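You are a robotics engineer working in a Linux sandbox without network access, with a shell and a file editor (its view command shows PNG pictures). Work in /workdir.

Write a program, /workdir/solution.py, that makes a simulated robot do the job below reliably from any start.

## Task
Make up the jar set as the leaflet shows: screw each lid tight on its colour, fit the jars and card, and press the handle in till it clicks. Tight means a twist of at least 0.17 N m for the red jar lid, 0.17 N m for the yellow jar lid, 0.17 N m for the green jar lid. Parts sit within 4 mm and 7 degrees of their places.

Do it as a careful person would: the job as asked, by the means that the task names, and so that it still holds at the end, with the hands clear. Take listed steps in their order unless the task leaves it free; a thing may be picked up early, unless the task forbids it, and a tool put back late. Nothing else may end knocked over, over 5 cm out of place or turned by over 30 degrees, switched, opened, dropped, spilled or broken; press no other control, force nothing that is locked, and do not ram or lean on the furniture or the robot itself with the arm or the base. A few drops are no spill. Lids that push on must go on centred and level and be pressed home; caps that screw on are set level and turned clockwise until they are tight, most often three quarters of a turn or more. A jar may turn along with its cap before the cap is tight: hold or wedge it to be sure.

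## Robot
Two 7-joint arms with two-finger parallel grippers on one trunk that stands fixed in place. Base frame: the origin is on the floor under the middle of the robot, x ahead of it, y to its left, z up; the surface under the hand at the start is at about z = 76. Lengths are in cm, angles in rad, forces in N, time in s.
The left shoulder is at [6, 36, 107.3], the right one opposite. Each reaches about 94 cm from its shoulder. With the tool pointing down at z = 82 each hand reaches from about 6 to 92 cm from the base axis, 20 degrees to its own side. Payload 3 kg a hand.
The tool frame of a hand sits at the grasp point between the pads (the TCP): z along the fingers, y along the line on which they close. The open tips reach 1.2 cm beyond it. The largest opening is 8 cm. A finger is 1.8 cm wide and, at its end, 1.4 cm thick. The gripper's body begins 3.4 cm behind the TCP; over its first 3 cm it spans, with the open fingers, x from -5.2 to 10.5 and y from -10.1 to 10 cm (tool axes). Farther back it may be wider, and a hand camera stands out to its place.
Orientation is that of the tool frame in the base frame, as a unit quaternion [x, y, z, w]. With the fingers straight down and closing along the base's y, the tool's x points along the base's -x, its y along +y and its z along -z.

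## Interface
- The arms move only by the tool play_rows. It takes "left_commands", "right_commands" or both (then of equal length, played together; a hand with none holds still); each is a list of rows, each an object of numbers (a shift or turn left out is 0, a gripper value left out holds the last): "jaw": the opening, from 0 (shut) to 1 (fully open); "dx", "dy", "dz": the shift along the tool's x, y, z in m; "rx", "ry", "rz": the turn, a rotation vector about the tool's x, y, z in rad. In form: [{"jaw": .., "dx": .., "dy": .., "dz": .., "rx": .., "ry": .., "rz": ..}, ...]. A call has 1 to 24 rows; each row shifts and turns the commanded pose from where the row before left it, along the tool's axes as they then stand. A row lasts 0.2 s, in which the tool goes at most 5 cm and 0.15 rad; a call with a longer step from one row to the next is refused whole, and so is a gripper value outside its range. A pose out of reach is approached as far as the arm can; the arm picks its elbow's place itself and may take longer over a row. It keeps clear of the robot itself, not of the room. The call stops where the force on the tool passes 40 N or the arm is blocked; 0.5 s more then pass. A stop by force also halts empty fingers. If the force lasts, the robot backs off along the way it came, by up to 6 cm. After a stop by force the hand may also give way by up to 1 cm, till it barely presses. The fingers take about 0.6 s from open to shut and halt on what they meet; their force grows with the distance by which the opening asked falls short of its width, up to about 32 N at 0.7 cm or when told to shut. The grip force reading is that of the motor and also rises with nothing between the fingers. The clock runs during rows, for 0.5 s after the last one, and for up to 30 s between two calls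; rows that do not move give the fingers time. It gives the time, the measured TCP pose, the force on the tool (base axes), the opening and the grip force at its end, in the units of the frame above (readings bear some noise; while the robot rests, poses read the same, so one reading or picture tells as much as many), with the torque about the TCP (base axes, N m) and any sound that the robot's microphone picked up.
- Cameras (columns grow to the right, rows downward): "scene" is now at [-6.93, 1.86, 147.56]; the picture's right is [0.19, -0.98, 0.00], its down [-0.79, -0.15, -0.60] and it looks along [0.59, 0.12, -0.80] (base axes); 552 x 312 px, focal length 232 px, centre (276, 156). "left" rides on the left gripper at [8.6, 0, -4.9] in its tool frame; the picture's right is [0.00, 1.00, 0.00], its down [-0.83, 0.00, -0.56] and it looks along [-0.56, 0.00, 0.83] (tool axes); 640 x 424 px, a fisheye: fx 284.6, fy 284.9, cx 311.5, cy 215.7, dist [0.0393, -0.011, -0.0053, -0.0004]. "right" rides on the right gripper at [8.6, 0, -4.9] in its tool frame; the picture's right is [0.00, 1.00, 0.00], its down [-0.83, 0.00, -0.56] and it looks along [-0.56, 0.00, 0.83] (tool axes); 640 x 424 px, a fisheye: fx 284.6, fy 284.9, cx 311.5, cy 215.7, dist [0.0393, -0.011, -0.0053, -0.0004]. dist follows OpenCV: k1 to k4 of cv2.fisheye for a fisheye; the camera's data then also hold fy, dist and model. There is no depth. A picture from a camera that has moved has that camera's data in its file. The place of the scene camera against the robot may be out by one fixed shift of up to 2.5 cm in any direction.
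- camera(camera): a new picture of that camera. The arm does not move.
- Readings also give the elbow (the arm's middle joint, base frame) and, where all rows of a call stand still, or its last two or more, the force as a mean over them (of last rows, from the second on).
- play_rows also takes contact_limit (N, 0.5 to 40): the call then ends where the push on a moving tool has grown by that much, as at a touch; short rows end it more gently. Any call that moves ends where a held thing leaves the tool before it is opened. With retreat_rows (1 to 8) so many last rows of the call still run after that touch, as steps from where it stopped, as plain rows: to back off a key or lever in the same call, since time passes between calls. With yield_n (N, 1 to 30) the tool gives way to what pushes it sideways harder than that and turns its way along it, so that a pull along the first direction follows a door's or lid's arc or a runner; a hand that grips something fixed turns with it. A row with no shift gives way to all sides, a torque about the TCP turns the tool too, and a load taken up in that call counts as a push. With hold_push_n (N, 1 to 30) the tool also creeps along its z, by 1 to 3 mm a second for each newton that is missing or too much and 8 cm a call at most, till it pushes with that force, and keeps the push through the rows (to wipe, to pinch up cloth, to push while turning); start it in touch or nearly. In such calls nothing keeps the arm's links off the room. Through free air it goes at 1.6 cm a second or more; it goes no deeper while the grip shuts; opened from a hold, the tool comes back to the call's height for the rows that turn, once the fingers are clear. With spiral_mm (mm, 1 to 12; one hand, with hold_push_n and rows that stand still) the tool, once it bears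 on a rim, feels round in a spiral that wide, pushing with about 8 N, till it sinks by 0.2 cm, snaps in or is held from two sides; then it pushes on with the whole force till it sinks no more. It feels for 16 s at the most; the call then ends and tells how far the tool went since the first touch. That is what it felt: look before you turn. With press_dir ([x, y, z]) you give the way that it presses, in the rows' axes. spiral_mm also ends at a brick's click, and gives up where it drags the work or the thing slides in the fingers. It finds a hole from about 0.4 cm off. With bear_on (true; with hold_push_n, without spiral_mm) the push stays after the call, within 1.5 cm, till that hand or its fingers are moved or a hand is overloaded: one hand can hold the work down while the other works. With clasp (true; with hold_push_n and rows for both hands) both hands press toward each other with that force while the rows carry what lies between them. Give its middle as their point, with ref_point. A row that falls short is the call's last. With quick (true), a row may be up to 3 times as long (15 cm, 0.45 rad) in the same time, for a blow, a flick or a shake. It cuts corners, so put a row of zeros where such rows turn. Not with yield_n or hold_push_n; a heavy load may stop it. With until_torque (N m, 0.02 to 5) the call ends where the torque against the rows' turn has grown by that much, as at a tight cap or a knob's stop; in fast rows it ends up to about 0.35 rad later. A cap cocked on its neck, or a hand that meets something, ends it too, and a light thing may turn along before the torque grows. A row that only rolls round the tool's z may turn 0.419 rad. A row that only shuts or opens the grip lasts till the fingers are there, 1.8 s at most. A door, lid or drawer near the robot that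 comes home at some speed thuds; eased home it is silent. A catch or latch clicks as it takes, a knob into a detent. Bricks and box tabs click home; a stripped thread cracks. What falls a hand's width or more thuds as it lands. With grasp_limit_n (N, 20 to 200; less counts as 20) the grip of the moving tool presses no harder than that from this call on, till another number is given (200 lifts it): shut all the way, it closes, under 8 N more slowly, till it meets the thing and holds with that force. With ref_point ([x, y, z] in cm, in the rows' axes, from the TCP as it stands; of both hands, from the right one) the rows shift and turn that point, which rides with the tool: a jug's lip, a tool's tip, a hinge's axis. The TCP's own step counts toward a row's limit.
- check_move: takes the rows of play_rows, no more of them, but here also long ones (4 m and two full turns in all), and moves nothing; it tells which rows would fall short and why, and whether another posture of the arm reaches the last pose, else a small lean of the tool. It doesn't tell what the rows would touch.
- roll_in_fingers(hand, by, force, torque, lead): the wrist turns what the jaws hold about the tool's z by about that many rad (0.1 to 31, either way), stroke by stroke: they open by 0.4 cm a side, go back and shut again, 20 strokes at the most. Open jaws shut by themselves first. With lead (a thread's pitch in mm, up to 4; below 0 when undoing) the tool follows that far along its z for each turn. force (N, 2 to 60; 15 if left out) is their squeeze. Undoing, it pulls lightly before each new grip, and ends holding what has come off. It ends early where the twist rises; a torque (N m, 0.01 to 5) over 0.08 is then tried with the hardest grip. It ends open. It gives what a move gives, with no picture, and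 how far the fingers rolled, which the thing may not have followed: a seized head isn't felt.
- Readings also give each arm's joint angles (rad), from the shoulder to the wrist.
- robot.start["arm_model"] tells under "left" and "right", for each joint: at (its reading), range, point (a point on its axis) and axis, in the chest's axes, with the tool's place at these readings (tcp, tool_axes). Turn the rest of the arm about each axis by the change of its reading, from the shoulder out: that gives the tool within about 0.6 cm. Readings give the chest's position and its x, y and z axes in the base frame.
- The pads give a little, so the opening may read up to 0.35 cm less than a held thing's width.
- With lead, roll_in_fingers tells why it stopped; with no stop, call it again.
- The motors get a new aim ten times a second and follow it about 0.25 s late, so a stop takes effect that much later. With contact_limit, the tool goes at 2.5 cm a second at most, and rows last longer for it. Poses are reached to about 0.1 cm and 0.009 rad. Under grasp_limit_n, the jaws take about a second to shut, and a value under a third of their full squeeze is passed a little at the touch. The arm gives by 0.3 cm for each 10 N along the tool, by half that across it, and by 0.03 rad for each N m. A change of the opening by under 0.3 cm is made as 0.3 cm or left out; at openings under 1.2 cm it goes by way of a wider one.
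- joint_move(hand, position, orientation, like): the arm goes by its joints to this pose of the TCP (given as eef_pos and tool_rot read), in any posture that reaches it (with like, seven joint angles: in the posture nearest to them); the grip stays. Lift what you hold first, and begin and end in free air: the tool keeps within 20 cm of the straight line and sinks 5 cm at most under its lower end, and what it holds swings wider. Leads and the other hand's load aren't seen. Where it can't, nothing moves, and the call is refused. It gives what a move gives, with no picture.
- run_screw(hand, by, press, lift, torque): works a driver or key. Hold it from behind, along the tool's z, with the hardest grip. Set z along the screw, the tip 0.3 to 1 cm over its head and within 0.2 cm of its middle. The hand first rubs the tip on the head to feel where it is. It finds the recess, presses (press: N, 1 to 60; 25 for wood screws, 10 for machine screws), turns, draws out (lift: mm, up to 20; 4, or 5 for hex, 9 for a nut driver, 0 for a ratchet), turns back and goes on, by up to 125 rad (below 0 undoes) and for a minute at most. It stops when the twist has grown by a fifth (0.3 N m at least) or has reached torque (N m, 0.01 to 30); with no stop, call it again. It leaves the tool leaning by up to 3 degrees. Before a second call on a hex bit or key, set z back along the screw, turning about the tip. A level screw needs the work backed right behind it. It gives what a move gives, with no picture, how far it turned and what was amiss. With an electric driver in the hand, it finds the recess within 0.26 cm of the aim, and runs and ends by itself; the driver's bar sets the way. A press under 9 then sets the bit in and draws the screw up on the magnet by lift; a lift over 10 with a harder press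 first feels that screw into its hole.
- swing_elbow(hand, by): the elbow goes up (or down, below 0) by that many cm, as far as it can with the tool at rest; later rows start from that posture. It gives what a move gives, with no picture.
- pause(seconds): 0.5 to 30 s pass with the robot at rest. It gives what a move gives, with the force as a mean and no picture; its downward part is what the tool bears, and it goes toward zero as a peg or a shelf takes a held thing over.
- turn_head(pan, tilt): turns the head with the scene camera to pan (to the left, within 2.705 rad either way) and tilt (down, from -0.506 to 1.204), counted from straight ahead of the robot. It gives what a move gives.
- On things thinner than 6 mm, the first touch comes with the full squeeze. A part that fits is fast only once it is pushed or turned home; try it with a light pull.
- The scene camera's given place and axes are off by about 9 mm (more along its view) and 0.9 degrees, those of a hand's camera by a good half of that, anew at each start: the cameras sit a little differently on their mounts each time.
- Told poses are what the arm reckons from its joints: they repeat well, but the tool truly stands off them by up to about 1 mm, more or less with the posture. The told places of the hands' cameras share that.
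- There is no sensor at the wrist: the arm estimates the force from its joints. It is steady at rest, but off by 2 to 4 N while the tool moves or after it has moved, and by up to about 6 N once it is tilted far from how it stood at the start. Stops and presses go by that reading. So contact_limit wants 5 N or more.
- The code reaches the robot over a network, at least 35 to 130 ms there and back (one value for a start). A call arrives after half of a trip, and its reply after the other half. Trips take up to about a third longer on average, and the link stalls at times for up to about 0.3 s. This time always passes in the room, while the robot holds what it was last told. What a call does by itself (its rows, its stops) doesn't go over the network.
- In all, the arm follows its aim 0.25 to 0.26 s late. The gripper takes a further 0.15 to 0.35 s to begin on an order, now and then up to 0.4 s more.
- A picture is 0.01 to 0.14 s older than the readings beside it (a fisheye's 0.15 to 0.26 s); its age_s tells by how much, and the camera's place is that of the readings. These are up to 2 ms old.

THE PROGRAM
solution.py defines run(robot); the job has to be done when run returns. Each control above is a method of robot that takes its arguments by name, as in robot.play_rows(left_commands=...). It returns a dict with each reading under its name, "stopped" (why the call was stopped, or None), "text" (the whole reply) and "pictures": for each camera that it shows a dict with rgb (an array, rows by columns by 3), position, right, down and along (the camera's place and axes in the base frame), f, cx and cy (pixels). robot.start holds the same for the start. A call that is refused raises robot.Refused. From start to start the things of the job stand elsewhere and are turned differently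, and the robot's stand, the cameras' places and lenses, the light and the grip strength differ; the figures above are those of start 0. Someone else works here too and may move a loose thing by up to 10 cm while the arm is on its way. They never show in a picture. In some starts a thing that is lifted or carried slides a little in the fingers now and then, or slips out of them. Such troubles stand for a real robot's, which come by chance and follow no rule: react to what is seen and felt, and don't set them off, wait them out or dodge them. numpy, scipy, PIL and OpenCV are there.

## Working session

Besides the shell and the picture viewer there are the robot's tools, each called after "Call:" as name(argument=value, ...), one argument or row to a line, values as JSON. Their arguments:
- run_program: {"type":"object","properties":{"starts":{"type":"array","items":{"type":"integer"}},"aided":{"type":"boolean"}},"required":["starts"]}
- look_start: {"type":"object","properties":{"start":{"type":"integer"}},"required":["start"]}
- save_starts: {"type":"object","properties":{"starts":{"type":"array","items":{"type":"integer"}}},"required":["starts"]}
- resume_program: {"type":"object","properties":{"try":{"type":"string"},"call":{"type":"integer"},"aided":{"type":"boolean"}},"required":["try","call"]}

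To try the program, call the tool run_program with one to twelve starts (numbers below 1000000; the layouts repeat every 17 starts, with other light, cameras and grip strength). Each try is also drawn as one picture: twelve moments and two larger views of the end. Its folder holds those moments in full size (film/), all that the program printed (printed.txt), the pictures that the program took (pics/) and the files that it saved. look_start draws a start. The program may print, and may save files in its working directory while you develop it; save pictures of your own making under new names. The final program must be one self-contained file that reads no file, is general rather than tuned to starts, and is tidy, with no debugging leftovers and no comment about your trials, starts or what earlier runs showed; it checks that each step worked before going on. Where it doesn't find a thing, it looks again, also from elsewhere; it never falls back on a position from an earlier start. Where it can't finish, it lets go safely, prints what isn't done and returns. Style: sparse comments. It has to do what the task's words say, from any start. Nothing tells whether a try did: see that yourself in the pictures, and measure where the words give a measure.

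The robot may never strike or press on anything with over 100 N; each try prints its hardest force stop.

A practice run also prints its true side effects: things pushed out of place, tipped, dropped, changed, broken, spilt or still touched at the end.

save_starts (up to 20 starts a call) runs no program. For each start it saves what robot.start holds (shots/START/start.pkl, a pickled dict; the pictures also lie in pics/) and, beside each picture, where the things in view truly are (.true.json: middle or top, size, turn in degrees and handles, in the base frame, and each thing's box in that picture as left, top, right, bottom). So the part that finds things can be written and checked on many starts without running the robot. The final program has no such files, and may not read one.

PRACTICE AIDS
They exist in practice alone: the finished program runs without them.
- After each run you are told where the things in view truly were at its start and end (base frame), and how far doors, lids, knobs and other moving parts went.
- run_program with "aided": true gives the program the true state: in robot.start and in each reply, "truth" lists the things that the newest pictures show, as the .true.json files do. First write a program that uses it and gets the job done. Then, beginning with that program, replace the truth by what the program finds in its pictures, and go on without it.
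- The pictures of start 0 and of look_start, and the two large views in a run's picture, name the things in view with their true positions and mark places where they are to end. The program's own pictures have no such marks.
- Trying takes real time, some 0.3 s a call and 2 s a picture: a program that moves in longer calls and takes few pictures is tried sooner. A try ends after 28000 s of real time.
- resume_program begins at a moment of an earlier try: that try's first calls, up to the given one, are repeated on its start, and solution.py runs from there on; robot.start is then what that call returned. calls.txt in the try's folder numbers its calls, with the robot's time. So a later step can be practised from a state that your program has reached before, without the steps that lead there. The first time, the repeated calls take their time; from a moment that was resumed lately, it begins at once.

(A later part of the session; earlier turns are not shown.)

```bash
cd /workdir && ls && wc -l src/*.py dev/*.py && cat src/a_geom.py src/b_shapes.py
```

```text
__pycache__
build.sh
dev
pics
runs
shots
solution.py
src
start0
tmp
    83 src/a_geom.py
   207 src/b_shapes.py
   372 src/c_vision.py
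   114 src/d_arm.py
    48 src/e_parts.py
   566 src/f_job.py
    73 dev/cal1.py
     8 dev/calls.py
    39 dev/camlib.py
    22 dev/data.py
    28 dev/dbg.py
    18 dev/ex1.py
    21 dev/ex2.py
    37 dev/ex3.py
    26 dev/ex4.py
    38 dev/ex5.py
    21 dev/ex6.py
    52 dev/exlib.py
    44 dev/gather.py
    15 dev/lay.py
    21 dev/meas.py
    10 dev/meas2.py
     9 dev/meas3.py
    55 dev/mock.py
    11 dev/mont.py
     9 dev/old.py
    27 dev/rec.py
    20 dev/rect.py
    19 dev/show.py
    41 dev/vis.py
  2054 total
"""Make up the jar set: jars into the carrier, lids screwed on, card fitted, handle pressed home.

Lengths are in cm and poses are 4 x 4 matrices in the base frame.
"""
import copy
import itertools
import math

import cv2
import numpy as np
from scipy.spatial.transform import Rotation

TABLE = 76.0
BOARD_TOP = TABLE + 0.9
BOARD_HALF = np.array([14.5, 37.0])
COLOURS = ('red', 'yellow', 'green')


class Trouble(Exception):
    """A step did not work out."""


# ---------------------------------------------------------------- poses

def shift(x=0.0, y=0.0, z=0.0):
    pose = np.eye(4)
    pose[:3, 3] = x, y, z
    return pose


def motion(v):
    """Poses from rows of (shift, rotation vector)."""
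    v = np.asarray(v, float)
    pose = np.zeros(v.shape[:-1] + (4, 4))
    pose[..., :3, :3] = Rotation.from_rotvec(v[..., 3:].reshape(-1, 3)).as_matrix().reshape(v.shape[:-1] + (3, 3))
    pose[..., :3, 3] = v[..., :3]
    pose[..., 3, 3] = 1
    return pose


def spin(axis, degrees):
    v = np.zeros(6)
    v[3 + 'xyz'.index(axis)] = math.radians(degrees)
    return motion(v)


def rotvec(pose):
    return Rotation.from_matrix(pose[..., :3, :3]).as_rotvec()


def inv(pose):
    return np.linalg.inv(pose)


def turned(pose, vectors):
    return np.asarray(vectors, float) @ np.swapaxes(pose[..., :3, :3], -1, -2)


def moved(pose, points):
    return turned(pose, points) + (pose[..., None, :3, 3] if pose.ndim > 2 else pose[:3, 3])


def yaw_of(pose):
    return np.degrees(np.arctan2(pose[..., 1, 0] - pose[..., 0, 1], pose[..., 0, 0] + pose[..., 1, 1]))


def tilt_of(pose):
    return np.degrees(np.arccos(np.clip(pose[..., 2, 2], -1, 1)))


def wrap(degrees, period=360.0):
    return (degrees + period / 2) % period - period / 2


def flat(x, y, z, yaw=0.0):
    return shift(x, y, z) @ spin('z', yaw)


def apart(a, b):
    return np.linalg.norm(a[..., :3, 3] - b[..., :3, 3], axis=-1)


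DOWN = spin('y', 180)


# ---------------------------------------------------------------- shapes

class Solid:
    """A union of boxes."""

    def __init__(self, frames=(), halves=()):
        self.frames = np.reshape(frames, (-1, 4, 4))
        self.halves = np.reshape(halves, (-1, 3))

    def at(self, pose):
        return Solid(pose @ self.frames, self.halves)

    def __add__(self, other):
        return Solid(np.concatenate([self.frames, other.frames]), np.concatenate([self.halves, other.halves]))

    def holds(self, points):
        return (np.abs(moved(inv(self.frames), points)) < self.halves[:, None]).all(-1).any(0)

    def hides(self, eye, points, grow=-0.04):
        back = inv(self.frames)
        start = moved(back, eye[None])
        way = moved(back, points) - start
        way[np.abs(way) < 1e-9] = 1e-9
        middle, span = -start / way, (self.halves[:, None] + grow) / np.abs(way)
        enter, leave = (middle - span).max(-1), (middle + span).min(-1)
        return ((enter < leave) & (enter < 1) & (leave > 0)).any(0)

    def gap(self, poses, other):
        """Clearance to the other solid, for this one at each of the poses."""
        poses = np.reshape(poses, (-1, 4, 4))
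        if not len(other.halves) or not len(self.halves):
            return np.full(len(poses), np.inf)
        rel = inv(poses[:, None] @ self.frames)[:, :, None] @ other.frames
        rot, way = rel[..., :3, :3], rel[..., :3, 3]
        size = np.abs(rot)
        mine = np.abs(way) - self.halves[:, None] - np.einsum('nabij,bj->nabi', size, other.halves)
        theirs = (np.abs(np.einsum('nabij,nabi->nabj', rot, way)) - other.halves
                  - np.einsum('nabij,ai->nabj', size, self.halves))
        return np.maximum(mine.max(-1), theirs.max(-1)).min((1, 2))


def boxes(*extents):
    ends = np.reshape(extents, (-1, 3, 2))
    return Solid([shift(*middle) for middle in ends.mean(-1)], np.abs(ends[..., 1] - ends[..., 0]) / 2)


def walls(x, y, outer, inner, top):
    (a, b), (c, d) = np.divide(outer, 2), np.divide(inner, 2)
    return boxes((x - a, x + a, y - b, y - d, 0, top), (x - a, x + a, y + d, y + b, 0, top),
                 (x - a, x - c, y - b, y + b, 0, top), (x + c, x + a, y - b, y + b, 0, top))


def pieces(a, b, length):
    points = np.linspace(a, b, max(1, round(math.dist(a, b) / length)) + 1)
    return list(zip(points[:-1], points[1:]))


def box_edges(solid, length):
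    """The creases of a union of axis-aligned boxes, cut into short pieces."""
    found = {}
    for pose, half in zip(solid.frames, solid.halves):
        for axis in range(3):
            along, u, v = np.roll(np.eye(3), -axis, 0)
            around = np.array([u + v, u - v, v - u, -u - v])
            for corner in around * half + pose[:3, 3]:
                line = corner + np.arange(0.05 - half[axis], half[axis], 0.1)[:, None] * along
                crease = sum(solid.holds(line + 0.02 * way) for way in around) % 2
                for start, end in np.flatnonzero(np.diff(crease, prepend=0, append=0)).reshape(-1, 2):
                    if end - start > 6:
                        found.update({tuple(np.round(a + b, 1)): (a, b) for a, b in pieces(line[start], line[end - 1], length)})
    return np.array(list(found.values()))


def ring(radius, z, count):
    angle = np.linspace(0, 2 * np.pi, count + 1)
    return np.stack([radius * np.cos(angle), radius * np.sin(angle), np.full_like(angle, z)], 1)


def grid(xs, ys, zs):
    return np.array(list(itertools.product(xs, ys, zs)), float)


class Shape:
    """A kind of thing: its bulk, the edges to fit and the colours to look for.

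    Each probe is (points, colour, weight, facing). An edge with a facing is only seen from that
    side; labelled edges run anticlockwise round a pale patch.
    """

    def __init__(self, bulk, edges, probes=(), solid=Solid(), facing=None, labelled=False):
        self.bulk, self.edges, self.probes, self.solid, self.labelled = bulk, edges, probes, solid, labelled
        self.facing = np.zeros((len(edges), 3)) if facing is None else np.array(facing)
        self.middle = bulk.frames[0, :3, 3]


PITCH, FLOOR, WALL_TOP = 6.55, 0.8, 3.0
SLOT_Y, SOCKET_X = -4.43, 11.0
JAR_HALF, JAR_HEIGHT = 2.55, 7.3
LID_RADIUS, LID_HEIGHT = 2.5, 1.6
CARD_HEIGHT, HANDLE_HEIGHT, GROOVE_FLOOR = 4.6, 12.8, 0.5


def carrier_shape():
    solid = boxes((-12.2, 12.2, -3.275, 3.275, 0, FLOOR)) + walls(0, SLOT_Y, (7.15, 1.35), (6.45, 0.55), 2.0)
    for x in (-PITCH, 0, PITCH):
        solid += walls(x, 0, (6.55, 6.55), (5.46, 5.46), WALL_TOP)
    for x in (-SOCKET_X, SOCKET_X):
        solid += walls(x, 0, (2.15, 3.2), (1.3, 2.15), WALL_TOP)
    body = np.vstack([grid(np.linspace(-9.4, 9.4, 7), (-2.9, 2.9), (2.6,)),
                      grid((-11.8, 11.8), (-2.8, 0, 2.8), (0.4,)), grid((-11.7, 11.7), (-1.2, 1.2), (2.6,))])
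    slot = grid((-3, -1, 1, 3), (-4.7,), (1.6,))
    beside = np.vstack([slot * (1, -1, 1), grid((-8, -5.5, 5.5, 8), (-5, 5), (1.6,)), grid((-13.5, 13.5), (-2, 2), (1,))])
    bulk = boxes((-9.83, 9.83, -3.28, 3.28, 0, WALL_TOP), (-12.2, 12.2, -3.28, 3.28, 0, FLOOR),
                 (-12.1, 12.1, -1.6, 1.6, 0, WALL_TOP), (-3.6, 3.6, -5.1, 0, 0, 2.0))
    return Shape(bulk, box_edges(solid, 2.2), [(body, 'wood', 0.8, None), (slot, 'wood', 0.2, None),
                                               (beside, 'wood', -0.3, None)], solid)


def jar_shape(colour):
    outline = np.array([(-1.32, 2.94), (1.32, 2.94), (1.32, 5.19), (-1.32, 5.19), (-1.32, 2.94)])
    outline = np.insert(outline, 1, -2.6, 1)
    label = np.array([piece for a, b in zip(outline, outline[1:]) for piece in pieces(a, b, 0.8)])
    sweets = np.vstack([grid((-1.6, 1.6), (-1.6, 1.6), (1.2, 2.0, 5.2)), ring(1.2, 6.3, 8)[1:]])
    edges, facing, probes = [], [], [(sweets, colour, 0.6, None)]
    for quarter in range(4):
        side = spin('z', 90 * quarter)
        edges.append(moved(side, label))
        facing += [-side[:3, 1]] * len(label)
        paper = grid((-1, 0, 1), (-2.6,), (3.25, 4.05, 4.85))
        border = np.vstack([grid((-1, 0, 1), (-JAR_HALF,), (2.5, 5.55)), grid((-1.7, 1.7), (-JAR_HALF,), (3.4, 4.6))])
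        probes += [(moved(side, paper), 'pale', 0.6, -side[:3, 1]), (moved(side, border), 'pale', -0.5, -side[:3, 1])]
    bulk = boxes((-JAR_HALF, JAR_HALF, -JAR_HALF, JAR_HALF, 0, JAR_HEIGHT))
    return Shape(bulk, np.concatenate(edges), probes, facing=facing, labelled=True)


def lid_shape(colour):
    edges, facing = [], []
    for z, up in ((LID_HEIGHT, 1), (0, -1)):
        rim = ring(LID_RADIUS, z, 24)
        edges += list(zip(rim, rim[1:]))
        facing += [(0, 0, 0) if up > 0 else ((a + b) * (1, 1, 0) / 5) for a, b in zip(rim, rim[1:])]
    body = np.vstack([ring(2.2, 1.35, 12)[1:], ring(2.2, 0.3, 8)[1:], ring(0.8, 0.8, 3)[1:]])
    beside = np.vstack([ring(3.2, 1.6, 12)[1:], ring(1.5, 5.5, 6)[1:]])
    return Shape(boxes((-LID_RADIUS, LID_RADIUS, -LID_RADIUS, LID_RADIUS, 0, LID_HEIGHT)), np.array(edges),
                 [(body, colour, 1.0, None), (beside, colour, -0.6, None)], facing=facing)


def plain_shape(solid, length, probes=()):
    return Shape(solid, box_edges(solid, length), probes, solid)


def card_shape():
    face = [(grid((-2.3, -1.2, 2.3), (y,), (0.7, 3.0, 3.7)), 'pale', 1.0, np.array([0, np.sign(y), 0])) for y in (-0.1, 0.1)]
    return plain_shape(boxes((-3, 3, -0.1, 0.1, 0, CARD_HEIGHT)), 0.8, face)


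def handle_shape():
    solid = boxes((-11.45, 11.45, -0.9, 0.9, 11.4, HANDLE_HEIGHT), (-11.45, -10.65, -0.9, 0.9, 0, 12), (10.65, 11.45, -0.9, 0.9, 0, 12))
    wood = np.vstack([grid(np.linspace(-11, 11, 9), (-0.5, 0.5), (12.1,)), grid((-11.05, 11.05), (-0.5, 0.5), (3, 6, 9))])
    return plain_shape(solid, 1.1, [(wood, 'wood', 1.0, None)])


def stand_shape(length, width, groove, height, content=Solid()):
    """A wooden strip with a groove along it."""
    x, y = length / 2, width / 2
    solid = boxes((-x, x, -y, y, 0, GROOVE_FLOOR), (-x, x, -y, -groove / 2, 0, height), (-x, x, groove / 2, y, 0, height))
    wood = grid(np.linspace(0.4 - x, x - 0.4, 6), (0.4 - y, y - 0.4), (0.3, height - 0.3))
    beside = np.vstack([grid((-x - 1, x + 1), (-1, 1), (height,)), grid((-x / 2, x / 2), (-y - 1, y + 1), (height,))])
    shape = plain_shape(solid, 2.0, [(wood, 'wood', 1.0, None), (beside, 'wood', -0.5, None)])
    shape.solid += content.at(shift(z=GROOVE_FLOOR))
    return shape


BOARD = plain_shape(boxes((-14.5, 14.5, -37, 37, -0.9, 0)), 3.0)
CARD, HANDLE = card_shape(), handle_shape()
BLOCK, HOLDER = stand_shape(8, 4, 0.4, 1.7, CARD.solid), stand_shape(25, 5, 2.1, 2.1, HANDLE.solid)
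CARRIER = carrier_shape()
JARS = {colour: jar_shape(colour) for colour in COLOURS}
LIDS = {colour: lid_shape(colour) for colour in COLOURS}

PALM = boxes((-2.2, 2.2, -10.3, 10.3, -12, -3.4), (-3.2, 3.2, -4, 4, -12, -7), (-5.3, 0, -1.7, 1.7, -8.5, -4.2),
             (-4.6, 4.6, -9.5, 4.6, -28, -11))
CAMERA = boxes((7, 10.9, -1.3, 1.3, -8.6, -4.6), (2, 8, -0.6, 0.6, -10, -6.6))


def fingers(width):
    parts = [(0.9, 0, 1.4, -0.6, 1.2), (1.0, 0.4, 1.95, -1.4, -0.6), (1.1, 0.8, 2.6, -3.4, -1.4)]
    return boxes(*[(-x, x, side * (width / 2 + a), side * (width / 2 + b), top, tip)
                   for x, a, b, top, tip in parts for side in (-1, 1)])


def hand(width):
    return PALM + CAMERA + fingers(width)


def pads(width):
    """The outline of the dark finger pads, as the hand's camera sees it."""
    outline = np.array([((0.9, 0.15, 0.83), (0.9, 0.85, 0.83)), ((0.9, 0.92, 0.8), (0.9, 0.92, 0.15)),
                        ((0.9, 0.92, 0.15), (0.9, 0.92, -0.5)), ((0.8, 0.83, -0.67), (-0.8, 0.83, -0.67)),
                        ((-0.9, 0.75, -0.67), (-0.9, 0.15, -0.67))]) + (0, width / 2, 0)
    dark = np.vstack([grid((0.9,), (0.1, 0.45, 0.8), (-0.5, 0.1, 0.7)), grid((-0.7, 0.1), (0.1, 0.6), (-0.65,))])
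    metal = np.vstack([grid((0.9,), (1.15,), (-0.5, -0.1, 0.3, 0.7)), grid((-0.6, 0.3), (1.2,), (-1.1,)), [(0.9, 1.6, -1.2)]])
    probes = [((points + (0, width / 2, 0)) * (1, side, 1), 'pale', weight, None)
              for points, weight in ((dark, -1), (metal, 1)) for side in (-1, 1)]
    return Shape(fingers(width), np.concatenate([outline, outline[:, ::-1] * (1, -1, 1)]), probes, labelled=True)
```

```bash
cd /workdir && cat src/c_vision.py
```

```text
# ---------------------------------------------------------------- vision

HUES = {'red': (-28, 7), 'wood': (12, 34), 'yellow': (39, 80), 'green': (105, 172)}
PLANAR, STANDING, FREE = (1, 1, 0, 0, 0, 1), (1, 1, 0.3, 0, 0, 1), (1, 1, 1, 1, 1, 1)
RANDOM = np.random.default_rng(0)


def ramp(value, low, high):
    return np.clip((value - low) / (high - low), 0, 1)


def sample(image, uv):
    table = uv.reshape(-1, 2).astype(np.float32)
    padded = np.zeros((-(-len(table) // 1024) * 1024, 2), np.float32)
    padded[:len(table)] = table
    values = cv2.remap(image, padded.reshape(-1, 1024, 2), None, cv2.INTER_LINEAR, borderMode=cv2.BORDER_REPLICATE)
    return values.reshape(len(padded), -1)[:len(table)].reshape(uv.shape[:-1] + image.shape[2:])


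def camera_pose(picture):
    pose = shift(*picture['position'])
    pose[:3, :3] = Rotation.from_matrix(np.stack([picture[k] for k in ('right', 'down', 'along')], 1)).as_matrix()
    return pose


class View:
    """A picture, the place of its camera and the parts of the hand that stand in its way."""

    def __init__(self, picture, told, seat=np.eye(4), tool=None, width=0.0):
        self.rgb = cv2.GaussianBlur(picture['rgb'].astype(np.float32), (0, 0), 0.7)
        self.told, self.tool, self.width = told, tool, width
        self.focal = np.array([picture['f'], picture.get('fy', picture['f'])])
        self.centre = np.array([picture['cx'], picture['cy']])
        self.dist = picture.get('dist')
        self.reseat(seat)

    def reseat(self, seat):
        """Set how far the camera truly sits from its told place."""
        self.pose, self.maps = self.told @ seat, {}
        self.clear = self.clear_pixels(Solid() if self.tool is None else (PALM + fingers(self.width)).at(self.tool))

    @property
    def eye(self):
        return self.pose[:3, 3]

    def radius(self, angle):
        if self.dist is None:
            return np.tan(np.minimum(angle, 1.5))
        return angle * (1 + np.minimum(angle, 1.3) ** 2 * np.polyval(self.dist[::-1], np.minimum(angle, 1.3) ** 2))

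    def project(self, points, pose=None):
        local = moved(inv(self.pose if pose is None else pose), points)
        off = np.hypot(local[..., 0], local[..., 1]) + 1e-9
        return local[..., :2] * (self.radius(np.arctan2(off, local[..., 2])) / off)[..., None] * self.focal + self.centre

    def clear_pixels(self, blinds):
        height, width = self.rgb.shape[:2]
        flat_uv = (np.stack(np.meshgrid(np.arange(2, width, 4), np.arange(2, height, 4)), -1) - self.centre) / self.focal
        off = np.linalg.norm(flat_uv, axis=-1) + 1e-9
        angles = np.linspace(0, 1.3, 200)
        angle = np.interp(off, self.radius(angles), angles)
        rays = np.dstack([flat_uv * (np.sin(angle) / off)[..., None], np.cos(angle)])
        blind = blinds.hides(self.eye, moved(self.pose, 30 * rays.reshape(-1, 3)), 0.08).reshape(off.shape)
        if self.dist is not None:
            blind |= off * self.focal[0] > 0.475 * width
        clear = cv2.resize(np.float32(~blind), (width, height), interpolation=cv2.INTER_NEAREST)
        clear[:3] = clear[-3:] = clear[:, :3] = clear[:, -3:] = 0
        return clear

    def riding(self, other):
        """This picture as if taken from the other's place, with nothing masked: for what rides on the hand."""
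        view = copy.copy(self)
        view.pose, view.clear, view.maps = other.pose, np.ones_like(self.clear), {}
        return view

    def balance(self, board):
        """Take the board for white."""
        uv = self.project(moved(board, grid(np.linspace(-13, 13, 27), np.linspace(-35, 35, 50), (0,))))
        pixels = sample(self.rgb, uv)[sample(self.clear, uv) > 0.99]
        if len(pixels) < 40:
            pixels = self.rgb[self.clear > 0][::50]
        pixels = pixels[(pixels.min(1) > 0.6 * pixels.max(1)) & (pixels.max(1) >= np.percentile(pixels.max(1), 25))]
        self.rgb *= 150 / (np.median(pixels, 0) if len(pixels) else self.rgb.mean((0, 1)))
        return self

    def colour(self, name):
        if name not in self.maps:
            hue, saturation, value = cv2.split(cv2.cvtColor(self.rgb / 150, cv2.COLOR_RGB2HSV))
            if name == 'pale':
                found = ramp(self.rgb.min(-1), 45, 110)
            else:
                low, high = HUES[name]
                found = ramp(-np.abs(wrap(hue - (low + high) / 2)), (low - high) / 2 - 3, (low - high) / 2 + 2)
                found *= ramp(saturation, 0.12, 0.26) * ramp(value, 0.08, 0.2)
            self.maps[name] = found.astype(np.float32) * self.clear
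        return self.maps[name]


def likeness(shape, poses, views, others=None):
    """How well the colours in the views agree with the shape at each of the poses."""
    total = np.zeros(len(poses))
    sided = {}
    for points, colour, weight, facing in shape.probes:
        hits, seen = np.zeros(len(poses)), np.zeros(len(poses))
        placed = moved(poses, points)
        for view in views:
            uv = view.project(placed)
            count = 1.0
            if facing is not None:
                way = view.eye - placed.mean(1)
                count = ramp(np.sum(turned(poses, facing[None])[:, 0] * way, 1) / np.linalg.norm(way, axis=1), 0.2, 0.6)
            shown = 1.0 if others is None else ~others.hides(view.eye, placed.reshape(-1, 3)).reshape(uv.shape[:2])
            hits += count * (shown * sample(view.colour(colour), uv)).mean(1)
            seen += count * (shown * sample(view.clear, uv)).mean(1)
        if facing is None:
            total += weight * hits / (seen + 0.05)
        else:
            sided[weight] = sided.get(weight, 0) + np.array([hits, seen])
    return total + sum(weight * hits / (seen + 0.1) for weight, (hits, seen) in sided.items())


def about(pose, middle, steps):
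    """The pose, shifted and turned about the given point of it by each of the steps."""
    pivot = shift(*moved(pose, middle))
    return pivot @ motion(steps) @ inv(pivot) @ pose


def climb(score, spread, count=200, rounds=4):
    """A random search, narrowed round by round; gives the best step and its score."""
    best, spread = np.zeros(len(spread)), np.array(spread, float)
    for _ in range(rounds):
        steps = best + spread * RANDOM.standard_normal((count, len(spread)))
        steps[0] = best
        scores = score(steps)
        order = np.argsort(-scores)[:count // 12]
        best, spread = steps[order[0]], 0.7 * steps[order].std(0) + 0.15 * spread
    return best, scores.max()


class Edges:
    """The contrast across the edges of a shape in one view, within reach cm of where they should lie."""

    STEPS = np.linspace(-1, 1, 41)

    def __init__(self, shape, pose, view, reach, others):
        ends = moved(pose, shape.edges)
        points = ends[:, :1] + np.linspace(0.1, 0.9, 7)[:, None] * (ends[:, 1:] - ends[:, :1])
        uv = view.project(points)
        way = view.eye - points[:, 3]
        distance = np.linalg.norm(way, axis=1)
        along = uv[:, -1] - uv[:, 0]
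        length = np.linalg.norm(along, axis=1)
        facing = np.sum(turned(pose, shape.facing) * way, 1) / distance
        keep = (length > 2) & (sample(view.clear, uv).min(1) > 0.99) & ((facing > 0.25) | ~shape.facing.any(1))
        for solid, grow in ((shape.solid.at(pose), -0.04), (others, 0.1)):
            keep[keep] = ~solid.hides(view.eye, points[keep, ::3].reshape(-1, 3), grow).reshape(-1, 3).any(1)
        self.view, self.index, self.count = view, np.flatnonzero(keep), int(keep.sum())
        self.points, self.uv = points[keep, 3], uv[keep, 3]
        self.normal = along[keep][:, ::-1] * (1, -1) / length[keep, None]
        self.scale = view.focal[0] / distance[keep]
        self.span = np.maximum(reach * self.scale, 2.5)
        self.contrast = np.zeros((self.count, len(self.STEPS)))
        if self.count:
            across = self.normal[:, None, None]
            lines = uv[keep, None] + (self.span[:, None] * self.STEPS)[..., None, None] * across
            slope = (sample(view.rgb, lines + 0.6 * across) - sample(view.rgb, lines - 0.6 * across)).mean(2)
            if shape.labelled:
                self.contrast = np.maximum(slope @ (0.2, 0.3, 0.9), 0)
            else:
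                self.contrast = np.linalg.norm(slope, axis=-1)
        self.weight = np.minimum(np.sqrt(length[keep] / 12), 1)

    def offsets(self, uv):
        return np.sum((uv - self.uv) * self.normal, -1)


def agree(edges, slopes, spread, pull=None, search=True):
    """The step that lays most edges on contrast, and how near each edge then comes to it.

    slopes gives each edge's shift in pixels for one spread of each unknown; pull is the way back
    to where the unknowns were expected, in the same units.
    """
    contrast, span, scale, weight = (np.concatenate([getattr(e, k) for e in edges])
                                     for k in ('contrast', 'span', 'scale', 'weight'))
    rows, last = np.arange(len(span)), len(Edges.STEPS) - 1
    pull = np.zeros(slopes.shape[1]) if pull is None else pull
    votes = contrast / (contrast.max(1, keepdims=True) + 6)
    step = np.zeros(slopes.shape[1])
    if search:
        smooth = cv2.GaussianBlur(votes ** 2, (7, 1), 1.2) * weight[:, None]
        smooth[:, [0, last]] = smooth.mean(1, keepdims=True)

        def score(steps):
            column = np.clip(np.rint((steps @ slopes.T / span + 1) * last / 2), 0, last).astype(int)
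            return smooth[rows, column].sum(1) - 0.15 * np.sum((steps - pull) ** 2, 1)
        step, _ = climb(score, spread, 1200, 6)
    before, here, after = contrast[:, :-2], contrast[:, 1:-1], contrast[:, 2:]
    peaks = (here >= before) & (here > after) & (here > 2.5)
    fine = 0.5 * (before - after) / np.minimum(before - 2 * here + after, -1e-6)
    places = (Edges.STEPS[1:-1] + np.clip(fine, -0.5, 0.5) * 2 / last) * span[:, None]
    noise = 0.35 + 0.02 * scale
    for window in (3.0, 2.0, 1.5, 1.5, 1.2, 1.2):
        miss = (places - (slopes @ step)[:, None]) / noise[:, None]
        claim = peaks * votes[:, 1:-1] * np.exp(-0.5 * (miss / window) ** 2)
        pick = claim.argmax(1)
        trust = claim[rows, pick] * weight / noise ** 2
        normal = slopes.T @ (slopes * trust[:, None]) + np.eye(len(step))
        step = np.linalg.solve(normal, slopes.T @ (trust * places[rows, pick]) + pull)
    return step, (claim[rows, pick] > 0.12) & (np.abs(miss[rows, pick]) < 1.5), normal


class Fit:
    """Where a thing was seen, and the share of its visible edges that bore this out."""

    def __init__(self, pose, share=0.0, count=0, slack=np.inf):
        self.pose, self.share, self.count, self.slack, self.looks = pose, share, count, slack, 0.0

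    def sure(self):
        return self.share > 0.5 and self.count >= 8

    def merit(self):
        return self.looks * self.share * self.count / (self.count + 20)


def fit(shape, pose, views, free=PLANAR, reach=0.6, turn=6.0, others=Solid(), axes=np.eye(4)):
    """Move the pose, along and about the free ones of the axes, until its edges lie on the pictures'."""
    units = np.diag(np.multiply(free, [reach] * 3 + [math.radians(turn)] * 3))[np.nonzero(free)]
    units = turned(axes, units.reshape(-1, 3)).reshape(-1, 6)
    gone = np.zeros(len(units))
    for narrow in (1.0, 0.4, 0.2):
        edges = [Edges(shape, pose, view, 1.6 * reach * narrow + 0.1, others) for view in views]
        if sum(e.count for e in edges) < 6:
            return Fit(pose)
        nudges = about(pose, shape.middle, 0.01 * units) @ inv(pose)
        slopes = np.concatenate([100 * e.offsets(e.view.project(moved(nudges, e.points))).T for e in edges])
        step, good, normal = agree(edges, slopes, np.full(len(units), 0.6 * narrow), -gone, narrow > 0.3)
        pose = about(pose, shape.middle, step @ units)
        gone += step
    slack = np.sqrt(np.diag(units.T @ np.linalg.inv(normal) @ units)[:3].sum())
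    return Fit(pose, good.mean(), int(good.sum()), slack)


def ground(board, points):
    """The height of what a small thing rests on at these places."""
    beyond = (np.abs(moved(inv(board), points)[..., :2]) - BOARD_HALF).max(-1)
    return BOARD_TOP - 0.9 * ramp(beyond, 0, 4)


def settle(shape, pose, views, board, others=Solid(), reach=0.6, turn=8.0):
    """Fit a thing that stands somewhere: level on the board or the cloth if it nearly is, else as it leans."""
    seen = fit(shape, pose, views, FREE, reach, turn, others)
    up = seen.pose[2, :3]
    axis = np.eye(3)[np.abs(up).argmax()] * np.sign(up[np.abs(up).argmax()])
    lean = np.cross(seen.pose[:3, :3] @ axis, (0, 0, 1))
    if np.linalg.norm(lean) > 0.1:
        return seen
    level = about(seen.pose, shape.middle, np.append(np.zeros(3), lean))
    foot = moved(level, shape.middle)[2] - np.abs(axis) @ shape.bulk.halves[0]
    floor = min((TABLE, BOARD_TOP), key=lambda z: abs(z - foot))
    if abs(floor - foot) > 0.45:
        return seen
    resting = fit(shape, shift(z=floor - foot) @ level, views, STANDING, 0.25, 3, others)
    return resting if resting.count >= 0.85 * seen.count else seen


def find(shape, views, board, spots, attitudes, others=Solid()):
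    """The best match for the shape, resting in one of the attitudes near one of the spots, or None."""
    spots = np.column_stack([spots[:, :2], ground(board, spots)])
    points, colour = shape.probes[0][:2]
    core = spots + (0, 0, np.median(moved(attitudes[0], points)[:, 2]))
    uvs = [view.project(core) for view in views]
    votes = sum(sample(view.colour(colour), uv) for view, uv in zip(views, uvs))
    votes /= sum(sample(view.clear, uv) for view, uv in zip(views, uvs)) + 0.3
    spots = spots[np.argsort(-votes)[:min(np.sum(votes > 0.25), 9000 // len(attitudes), 400)]]
    poses = (motion(np.hstack([spots, np.zeros_like(spots)]))[:, None] @ attitudes).reshape(-1, 4, 4)
    if not len(poses):
        return None
    scores, best = likeness(shape, poses, views), None
    for _ in range(4):
        pose = poses[scores.argmax()]
        if scores.max() < 0.2 or best and scores.max() < 0.6 * best.looks:
            break
        turn = np.abs(rotvec(inv(pose) @ poses)).max(1)
        scores[(apart(poses, pose) < 3) & (turn < 0.5)] = 0
        step, _ = climb(lambda steps: likeness(shape, about(pose, shape.middle, steps), views)
                        - 0.3 * np.sum(steps[:, 3:5] ** 2, 1), (0.5, 0.5, 0.15, 0.06, 0.06, 0.08))
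        seen = settle(shape, about(pose, shape.middle, step), views, board, others)
        seen.looks = likeness(shape, seen.pose[None], views)[0]
        if seen.sure() and seen.looks > 0.35 and (not best or seen.merit() > best.merit()):
            best = seen
    return best


def attitudes(period, step, pose=np.eye(4)):
    return np.array([spin('z', yaw) @ pose for yaw in np.arange(0, period, step)])


def rough_board(views):
    """The board is the patch that lacks the blue of the cloth round it."""
    inside = grid(np.linspace(-13, 13, 6), np.linspace(-35, 35, 12), (0,))
    outside = np.vstack([grid(np.linspace(-13, 13, 9), (-39, 39), (-0.9,)), grid((-16.5,), np.linspace(-35, 35, 18), (-0.9,)),
                         grid((15.7,), np.linspace(-35, 35, 8), (-0.9,))])
    blues = [cv2.GaussianBlur((v.rgb[..., 2] - v.rgb[..., 0]) / (v.rgb.sum(-1) + 30), (0, 0), 1.5) for v in views]

    def score(poses):
        total = 0
        for points, sign in ((outside, 1), (inside, -1)):
            uvs = [view.project(moved(poses, points)) for view in views]
            seen = [sample(view.clear, uv) for view, uv in zip(views, uvs)]
            blue = sum(s * np.clip(sample(b, uv), -0.1, 0.2) for s, b, uv in zip(seen, blues, uvs))
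            total += sign * (blue / (sum(seen) + 0.1)).mean(1)
        return total
    places = grid(np.arange(35, 95, 1.5), np.arange(-35, 50, 1.5), (BOARD_TOP,))
    poses = motion(np.hstack([places, np.zeros_like(places)]))
    pose = poses[score(poses).argmax()]
    step, _ = climb(lambda steps: score(about(pose, np.zeros(3), steps)), (1, 1, 0, 0, 0, 0.04))
    return about(pose, np.zeros(3), step)


def seat_by_pads(views):
    """A first guess at the camera's seat on its mount, from where the finger pads appear."""
    first = views[0]
    shape, riding = pads(first.width), [view.riding(first) for view in views]
    held = inv(first.pose) @ first.tool
    step, _ = climb(lambda steps: likeness(shape, first.pose @ motion(steps) @ held, riding), (0.5, 0.5, 1.2, 0, 0, 0), 1500, 5)
    seen = fit(shape, first.pose @ motion(step) @ held, riding, (1, 1, 1, 0, 0, 0), 0.25)
    seat = inv(first.told) @ first.tool @ inv(seen.pose) @ first.pose
    for view in views:
        view.reseat(seat)


def calibrate(groups, things):
    """Refine the seat of each group's camera on the finger pads and on things, which are (shape, pose) pairs.

    Each view may be a little off on its own, as the arm's reckoning is.
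    """
    seat_units = np.array([0.35, 0.35, 0.7, 0.007, 0.007, 0.007])
    sway_units = np.array([0.07] * 3 + [0.0012] * 3)
    place_units = np.array([1.0, 1.0, 0.03, 0.001, 0.001, 0.03])
    views = [(g, view) for g, group in enumerate(groups) for view in group]
    guess = np.zeros((len(groups) + len(views) + len(things), 6))
    seats, sways, places = np.split(guess, [len(groups), len(groups) + len(views)])
    for g, view in views:
        seat = inv(view.told) @ view.pose
        seats[g] = np.append(seat[:3, 3], rotvec(seat)) / seat_units
    for reach in (0.9, 0.5, 0.3, 0.2):
        placed = [(shape, about(pose, shape.middle, place * place_units)) for (shape, pose), place in zip(things, places)]
        edges, slopes = [], []
        for v, (g, view) in enumerate(views):
            view.pose = view.told @ motion(seats[g] * seat_units)
            seen = [Edges(pads(view.width), view.tool, view.riding(view), 0.15, Solid())]
            seen[0].weight *= 4
            view.pose = view.pose @ motion(sways[v] * sway_units)
            for shape, pose in placed:
                others = sum((s.bulk.at(p) for s, p in placed if s not in (shape, BOARD)), Solid())
                seen.append(Edges(shape, pose, view, reach, others))
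            for t, e in enumerate(seen, -1):
                slope = np.zeros((e.count,) + guess.shape)
                slope[:, g] = 100 * e.offsets(view.project(e.points, e.view.pose @ motion(0.01 * np.diag(seat_units)))).T
                if t >= 0:
                    shape, pose = placed[t]
                    nudges = about(pose, shape.middle, 0.01 * np.diag(place_units)) @ inv(pose)
                    slope[:, len(groups) + v] = slope[:, g] * sway_units / seat_units
                    slope[:, t - len(things)] = 100 * e.offsets(view.project(moved(nudges, e.points))).T
                slopes.append(slope.reshape(e.count, guess.size))
            edges += seen
        guess += agree(edges, np.concatenate(slopes), None, -guess.ravel(), False)[0].reshape(-1, 6)
    for g, view in views:
        view.reseat(motion(seats[g] * seat_units))
    return motion(seats * seat_units)
```

```bash
cd /workdir && cat src/d_arm.py src/e_parts.py
```

```text
# ---------------------------------------------------------------- arms

OPEN = 8.0


class Link:
    """The robot, its latest readings and the sounds that it has reported."""

    def __init__(self, robot):
        self.robot, self.reading, self.heard = robot, robot.start, ''

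    def call(self, control, **arguments):
        try:
            reply = getattr(self.robot, control)(**arguments)
        except self.robot.Refused as refusal:
            raise Trouble(f'{control} was refused: {refusal}') from None
        if 'left_eef_pos' in reply:
            self.reading = reply
        self.heard += ''.join(line for line in reply['text'].splitlines() if line.startswith('heard'))
        return reply


def rows_through(start, poses):
    steps = inv(np.array([start, *poses[:-1]])) @ np.array(poses)
    return [dict(zip(('dx', 'dy', 'dz', 'rx', 'ry', 'rz'), map(float, (*step[:3, 3] / 100, *rotvec(step))))) for step in steps]


class Arm:
    """An arm with its gripper and camera. Its aim is the pose that the rows so far have asked for."""

    def __init__(self, link, name):
        self.link, self.name = link, name
        self.side = 1 if name == 'left' else -1
        self.shoulder = np.add(link.reading['chest position'], (6, 36 * self.side, 0))
        self.home = flat(36, 46 * self.side, 108) @ DOWN
        self.aim = self.pose
        self.mount, self.seat = inv(self.pose) @ camera_pose(link.reading['pictures'][name]), np.eye(4)
        self.load, self.held, self.grip = None, None, None

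    @property
    def pose(self):
        pose = shift(*self.link.reading[f'{self.name}_eef_pos'])
        pose[:3, :3] = Rotation.from_quat(self.link.reading[f'{self.name}_tool_rot']).as_matrix()
        return pose

    @property
    def width(self):
        return self.link.reading[f'{self.name}_grip_width']

    def easy_heading(self, poses):
        """The heading of the hand with the wrist in the middle of its range."""
        way = poses[..., :2, 3] - 21 * poses[..., :2, 2] - self.shoulder[:2]
        return np.degrees(np.arctan2(way[..., 1], way[..., 0])) - 45 * self.side

    def twist(self, poses):
        return wrap(yaw_of(poses @ DOWN) - self.easy_heading(poses))

    def strain(self, poses):
        """How awkward the poses are for this arm; infinite where it can't take them."""
        way = poses[..., :3, 3] - 21 * poses[..., :3, 2] - self.shoulder
        axial = np.sum(way * poses[..., :3, 2], -1)
        radial = np.sqrt(np.maximum(np.sum(way ** 2, -1) - axial ** 2, 0))
        spare, twist = 71.7 - np.hypot(axial, radial - 8.8), np.abs(self.twist(poses))
        cost = 3 * ramp(-spare, -6, -1) ** 2 + 3 * ramp(twist, 110, 155) ** 2 + twist / 300 + ramp(-spare, -40, 0)
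        return np.where((spare > 0.7) & (twist < 160), cost, np.inf)

    def within_reach(self, pose):
        way = pose[:2, 3] - self.shoulder[:2]
        return shift(*way * (np.clip(np.linalg.norm(way), 32, 75) / np.linalg.norm(way) - 1)) @ pose

    def line(self, start, end, step=3.5, turn=0.13):
        """Poses along a straight line, turning the way that the wrist can."""
        ends = np.array([start, end])
        headings = self.easy_heading(ends) + self.twist(ends)
        leans = [rotvec(spin('z', -heading) @ pose @ DOWN) for heading, pose in zip(headings, ends)]
        a, b = np.column_stack([ends[:, :3, 3], headings, leans])
        angle = abs(math.radians(b[3] - a[3])) + np.linalg.norm(b[4:] - a[4:])
        count = math.ceil(max(apart(start, end) / step, angle / turn, 1))
        return [flat(*v[:4]) @ motion([0, 0, 0, *v[4:]]) @ DOWN for v in np.linspace(a, b, count + 1)[1:]]

    def path(self, goals, *pace):
        return [pose for a, b in zip([self.aim, *goals], goals) for pose in self.line(a, b, *pace)]

    def can_pass(self, goals):
        rows = rows_through(self.aim, self.path(goals, 100, 1.4))[:24]
        return 'every row is in reach' in self.link.call('check_move', **{f'{self.name}_commands': rows})

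    def go(self, *goals, step=3.5, turn=0.13, opening=None, **options):
        """Move through the goals; gives the reason if the move was stopped."""
        poses = self.path(goals, step, turn)
        rows = rows_through(self.aim, poses)
        if opening is not None:
            rows[0]['jaw'] = opening / OPEN
        for first in range(0, len(rows), 24):
            stopped = self.link.call('play_rows', **{f'{self.name}_commands': rows[first:first + 24]}, **options)['stopped']
            if stopped:
                self.aim = self.pose
                return stopped
        self.aim = poses[-1]
        return None

    def jaws(self, opening):
        self.link.call('play_rows', **{f'{self.name}_commands': [{'jaw': min(opening / OPEN, 1.0)}]})

    def rest(self):
        """Let the arm come to rest in free air, and count further moves from where it truly is."""
        self.link.call('pause', seconds=0.5)
        self.aim = self.pose

    def look(self, board):
        picture = self.link.call('camera', camera=self.name)['pictures'][self.name]
        return View(picture, self.pose @ self.mount, self.seat, self.pose, self.width).balance(board)


# ---------------------------------------------------------------- parts

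class Grip:
    """A way to hold a part: the tool's pose in the part's frame, and the opening before and while holding."""

    def __init__(self, point, width, opening, heading=0, lean=0, cost=0.0, free=(0.3, 0, 1, 0, 0.5, 0)):
        self.pose = flat(*point, heading) @ DOWN @ spin('y', lean)
        self.width, self.opening, self.free = width, opening, free
        self.cost = cost + abs(lean) / 10


class Part:
    """A thing on the table: the turns that leave it the same, its grips and its seat in the carrier."""

    def __init__(self, shape, attitudes, turns=attitudes(1, 1), grips=(), seat=None, standoff=7.0):
        self.shape, self.attitudes, self.turns = shape, attitudes, turns
        self.grips, self.seat, self.standoff = grips, seat, standoff


LYING = shift(z=JAR_HALF) @ spin('x', 90) @ shift(z=-JAR_HEIGHT / 2)
JAR_GRIPS = [Grip((0, 0, 5), 5.05, 7.4, lean=lean) for lean in (0, -15, 15, -30, 30, -45, 45, 55)]
NECK_GRIPS = [Grip((0, 0, 7.15), 4.3, 6.4, heading, lean, 4, (0.3, 0, 1, 0, 0.5, 1)) for heading in range(0, 90, 15) for lean in (0, -15)]
LID_ON, LID_TIGHT, THREAD, PRESS = 6.6, 6.05, 0.4, 0.45

PARTS = {
    'carrier': Part(CARRIER, attitudes(360, 10),
                    grips=[Grip((x, 0, 2.4), 1.05, 3.5, heading) for x in (-PITCH / 2, PITCH / 2) for heading in (-90, 90)]),
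    'holder': Part(HOLDER, attitudes(180, 10)),
    'block': Part(BLOCK, attitudes(180, 15)),
    'card': Part(CARD, None, grips=[Grip((x, 0, 4.7), 0.2, 2.4, heading, lean, abs(x) / 2)
                                    for x in (0, -1.6, 1.6) for heading in (0, 180) for lean in (0, -12, 12, 24)],
                 seat=shift(0, SLOT_Y, FLOOR), standoff=6),
    'handle': Part(HANDLE, None, attitudes(360, 180), [Grip((0, 0, 12.2), 1.75, 4.6, lean=lean) for lean in (0, -10, 12)],
                   shift(z=FLOOR), 6),
}
for index, colour in enumerate(COLOURS):
    pocket = shift((index - 1) * PITCH, 0, FLOOR)
    PARTS[f'{colour} jar'] = Part(JARS[colour], np.concatenate([attitudes(90, 10), attitudes(360, 15, LYING)]),
                                  attitudes(360, 90), JAR_GRIPS + NECK_GRIPS, pocket)
    PARTS[f'{colour} lid'] = Part(LIDS[colour], attitudes(1, 1), attitudes(360, 15), [Grip((0, 0, 1.6), 4.95, 7.2)],
                                  pocket @ shift(z=LID_TIGHT), 8)

# In the board's frame: what it rests on, the gifts and the leaflet behind it, and the space that loose things may fill.
FLOORS = BOARD.bulk + boxes((-30, 40, -60, 70, -5, -0.9))
BACKDROP = boxes((16.2, 37, 19, 41, -1, 12.8)) + boxes((0, 8, -31, 22, 0, 30)).at(shift(16.3, 0, -0.9) @ spin('y', 24))
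CLUTTER = boxes((-25, 17, -50, 60, 0, JAR_HEIGHT))
```

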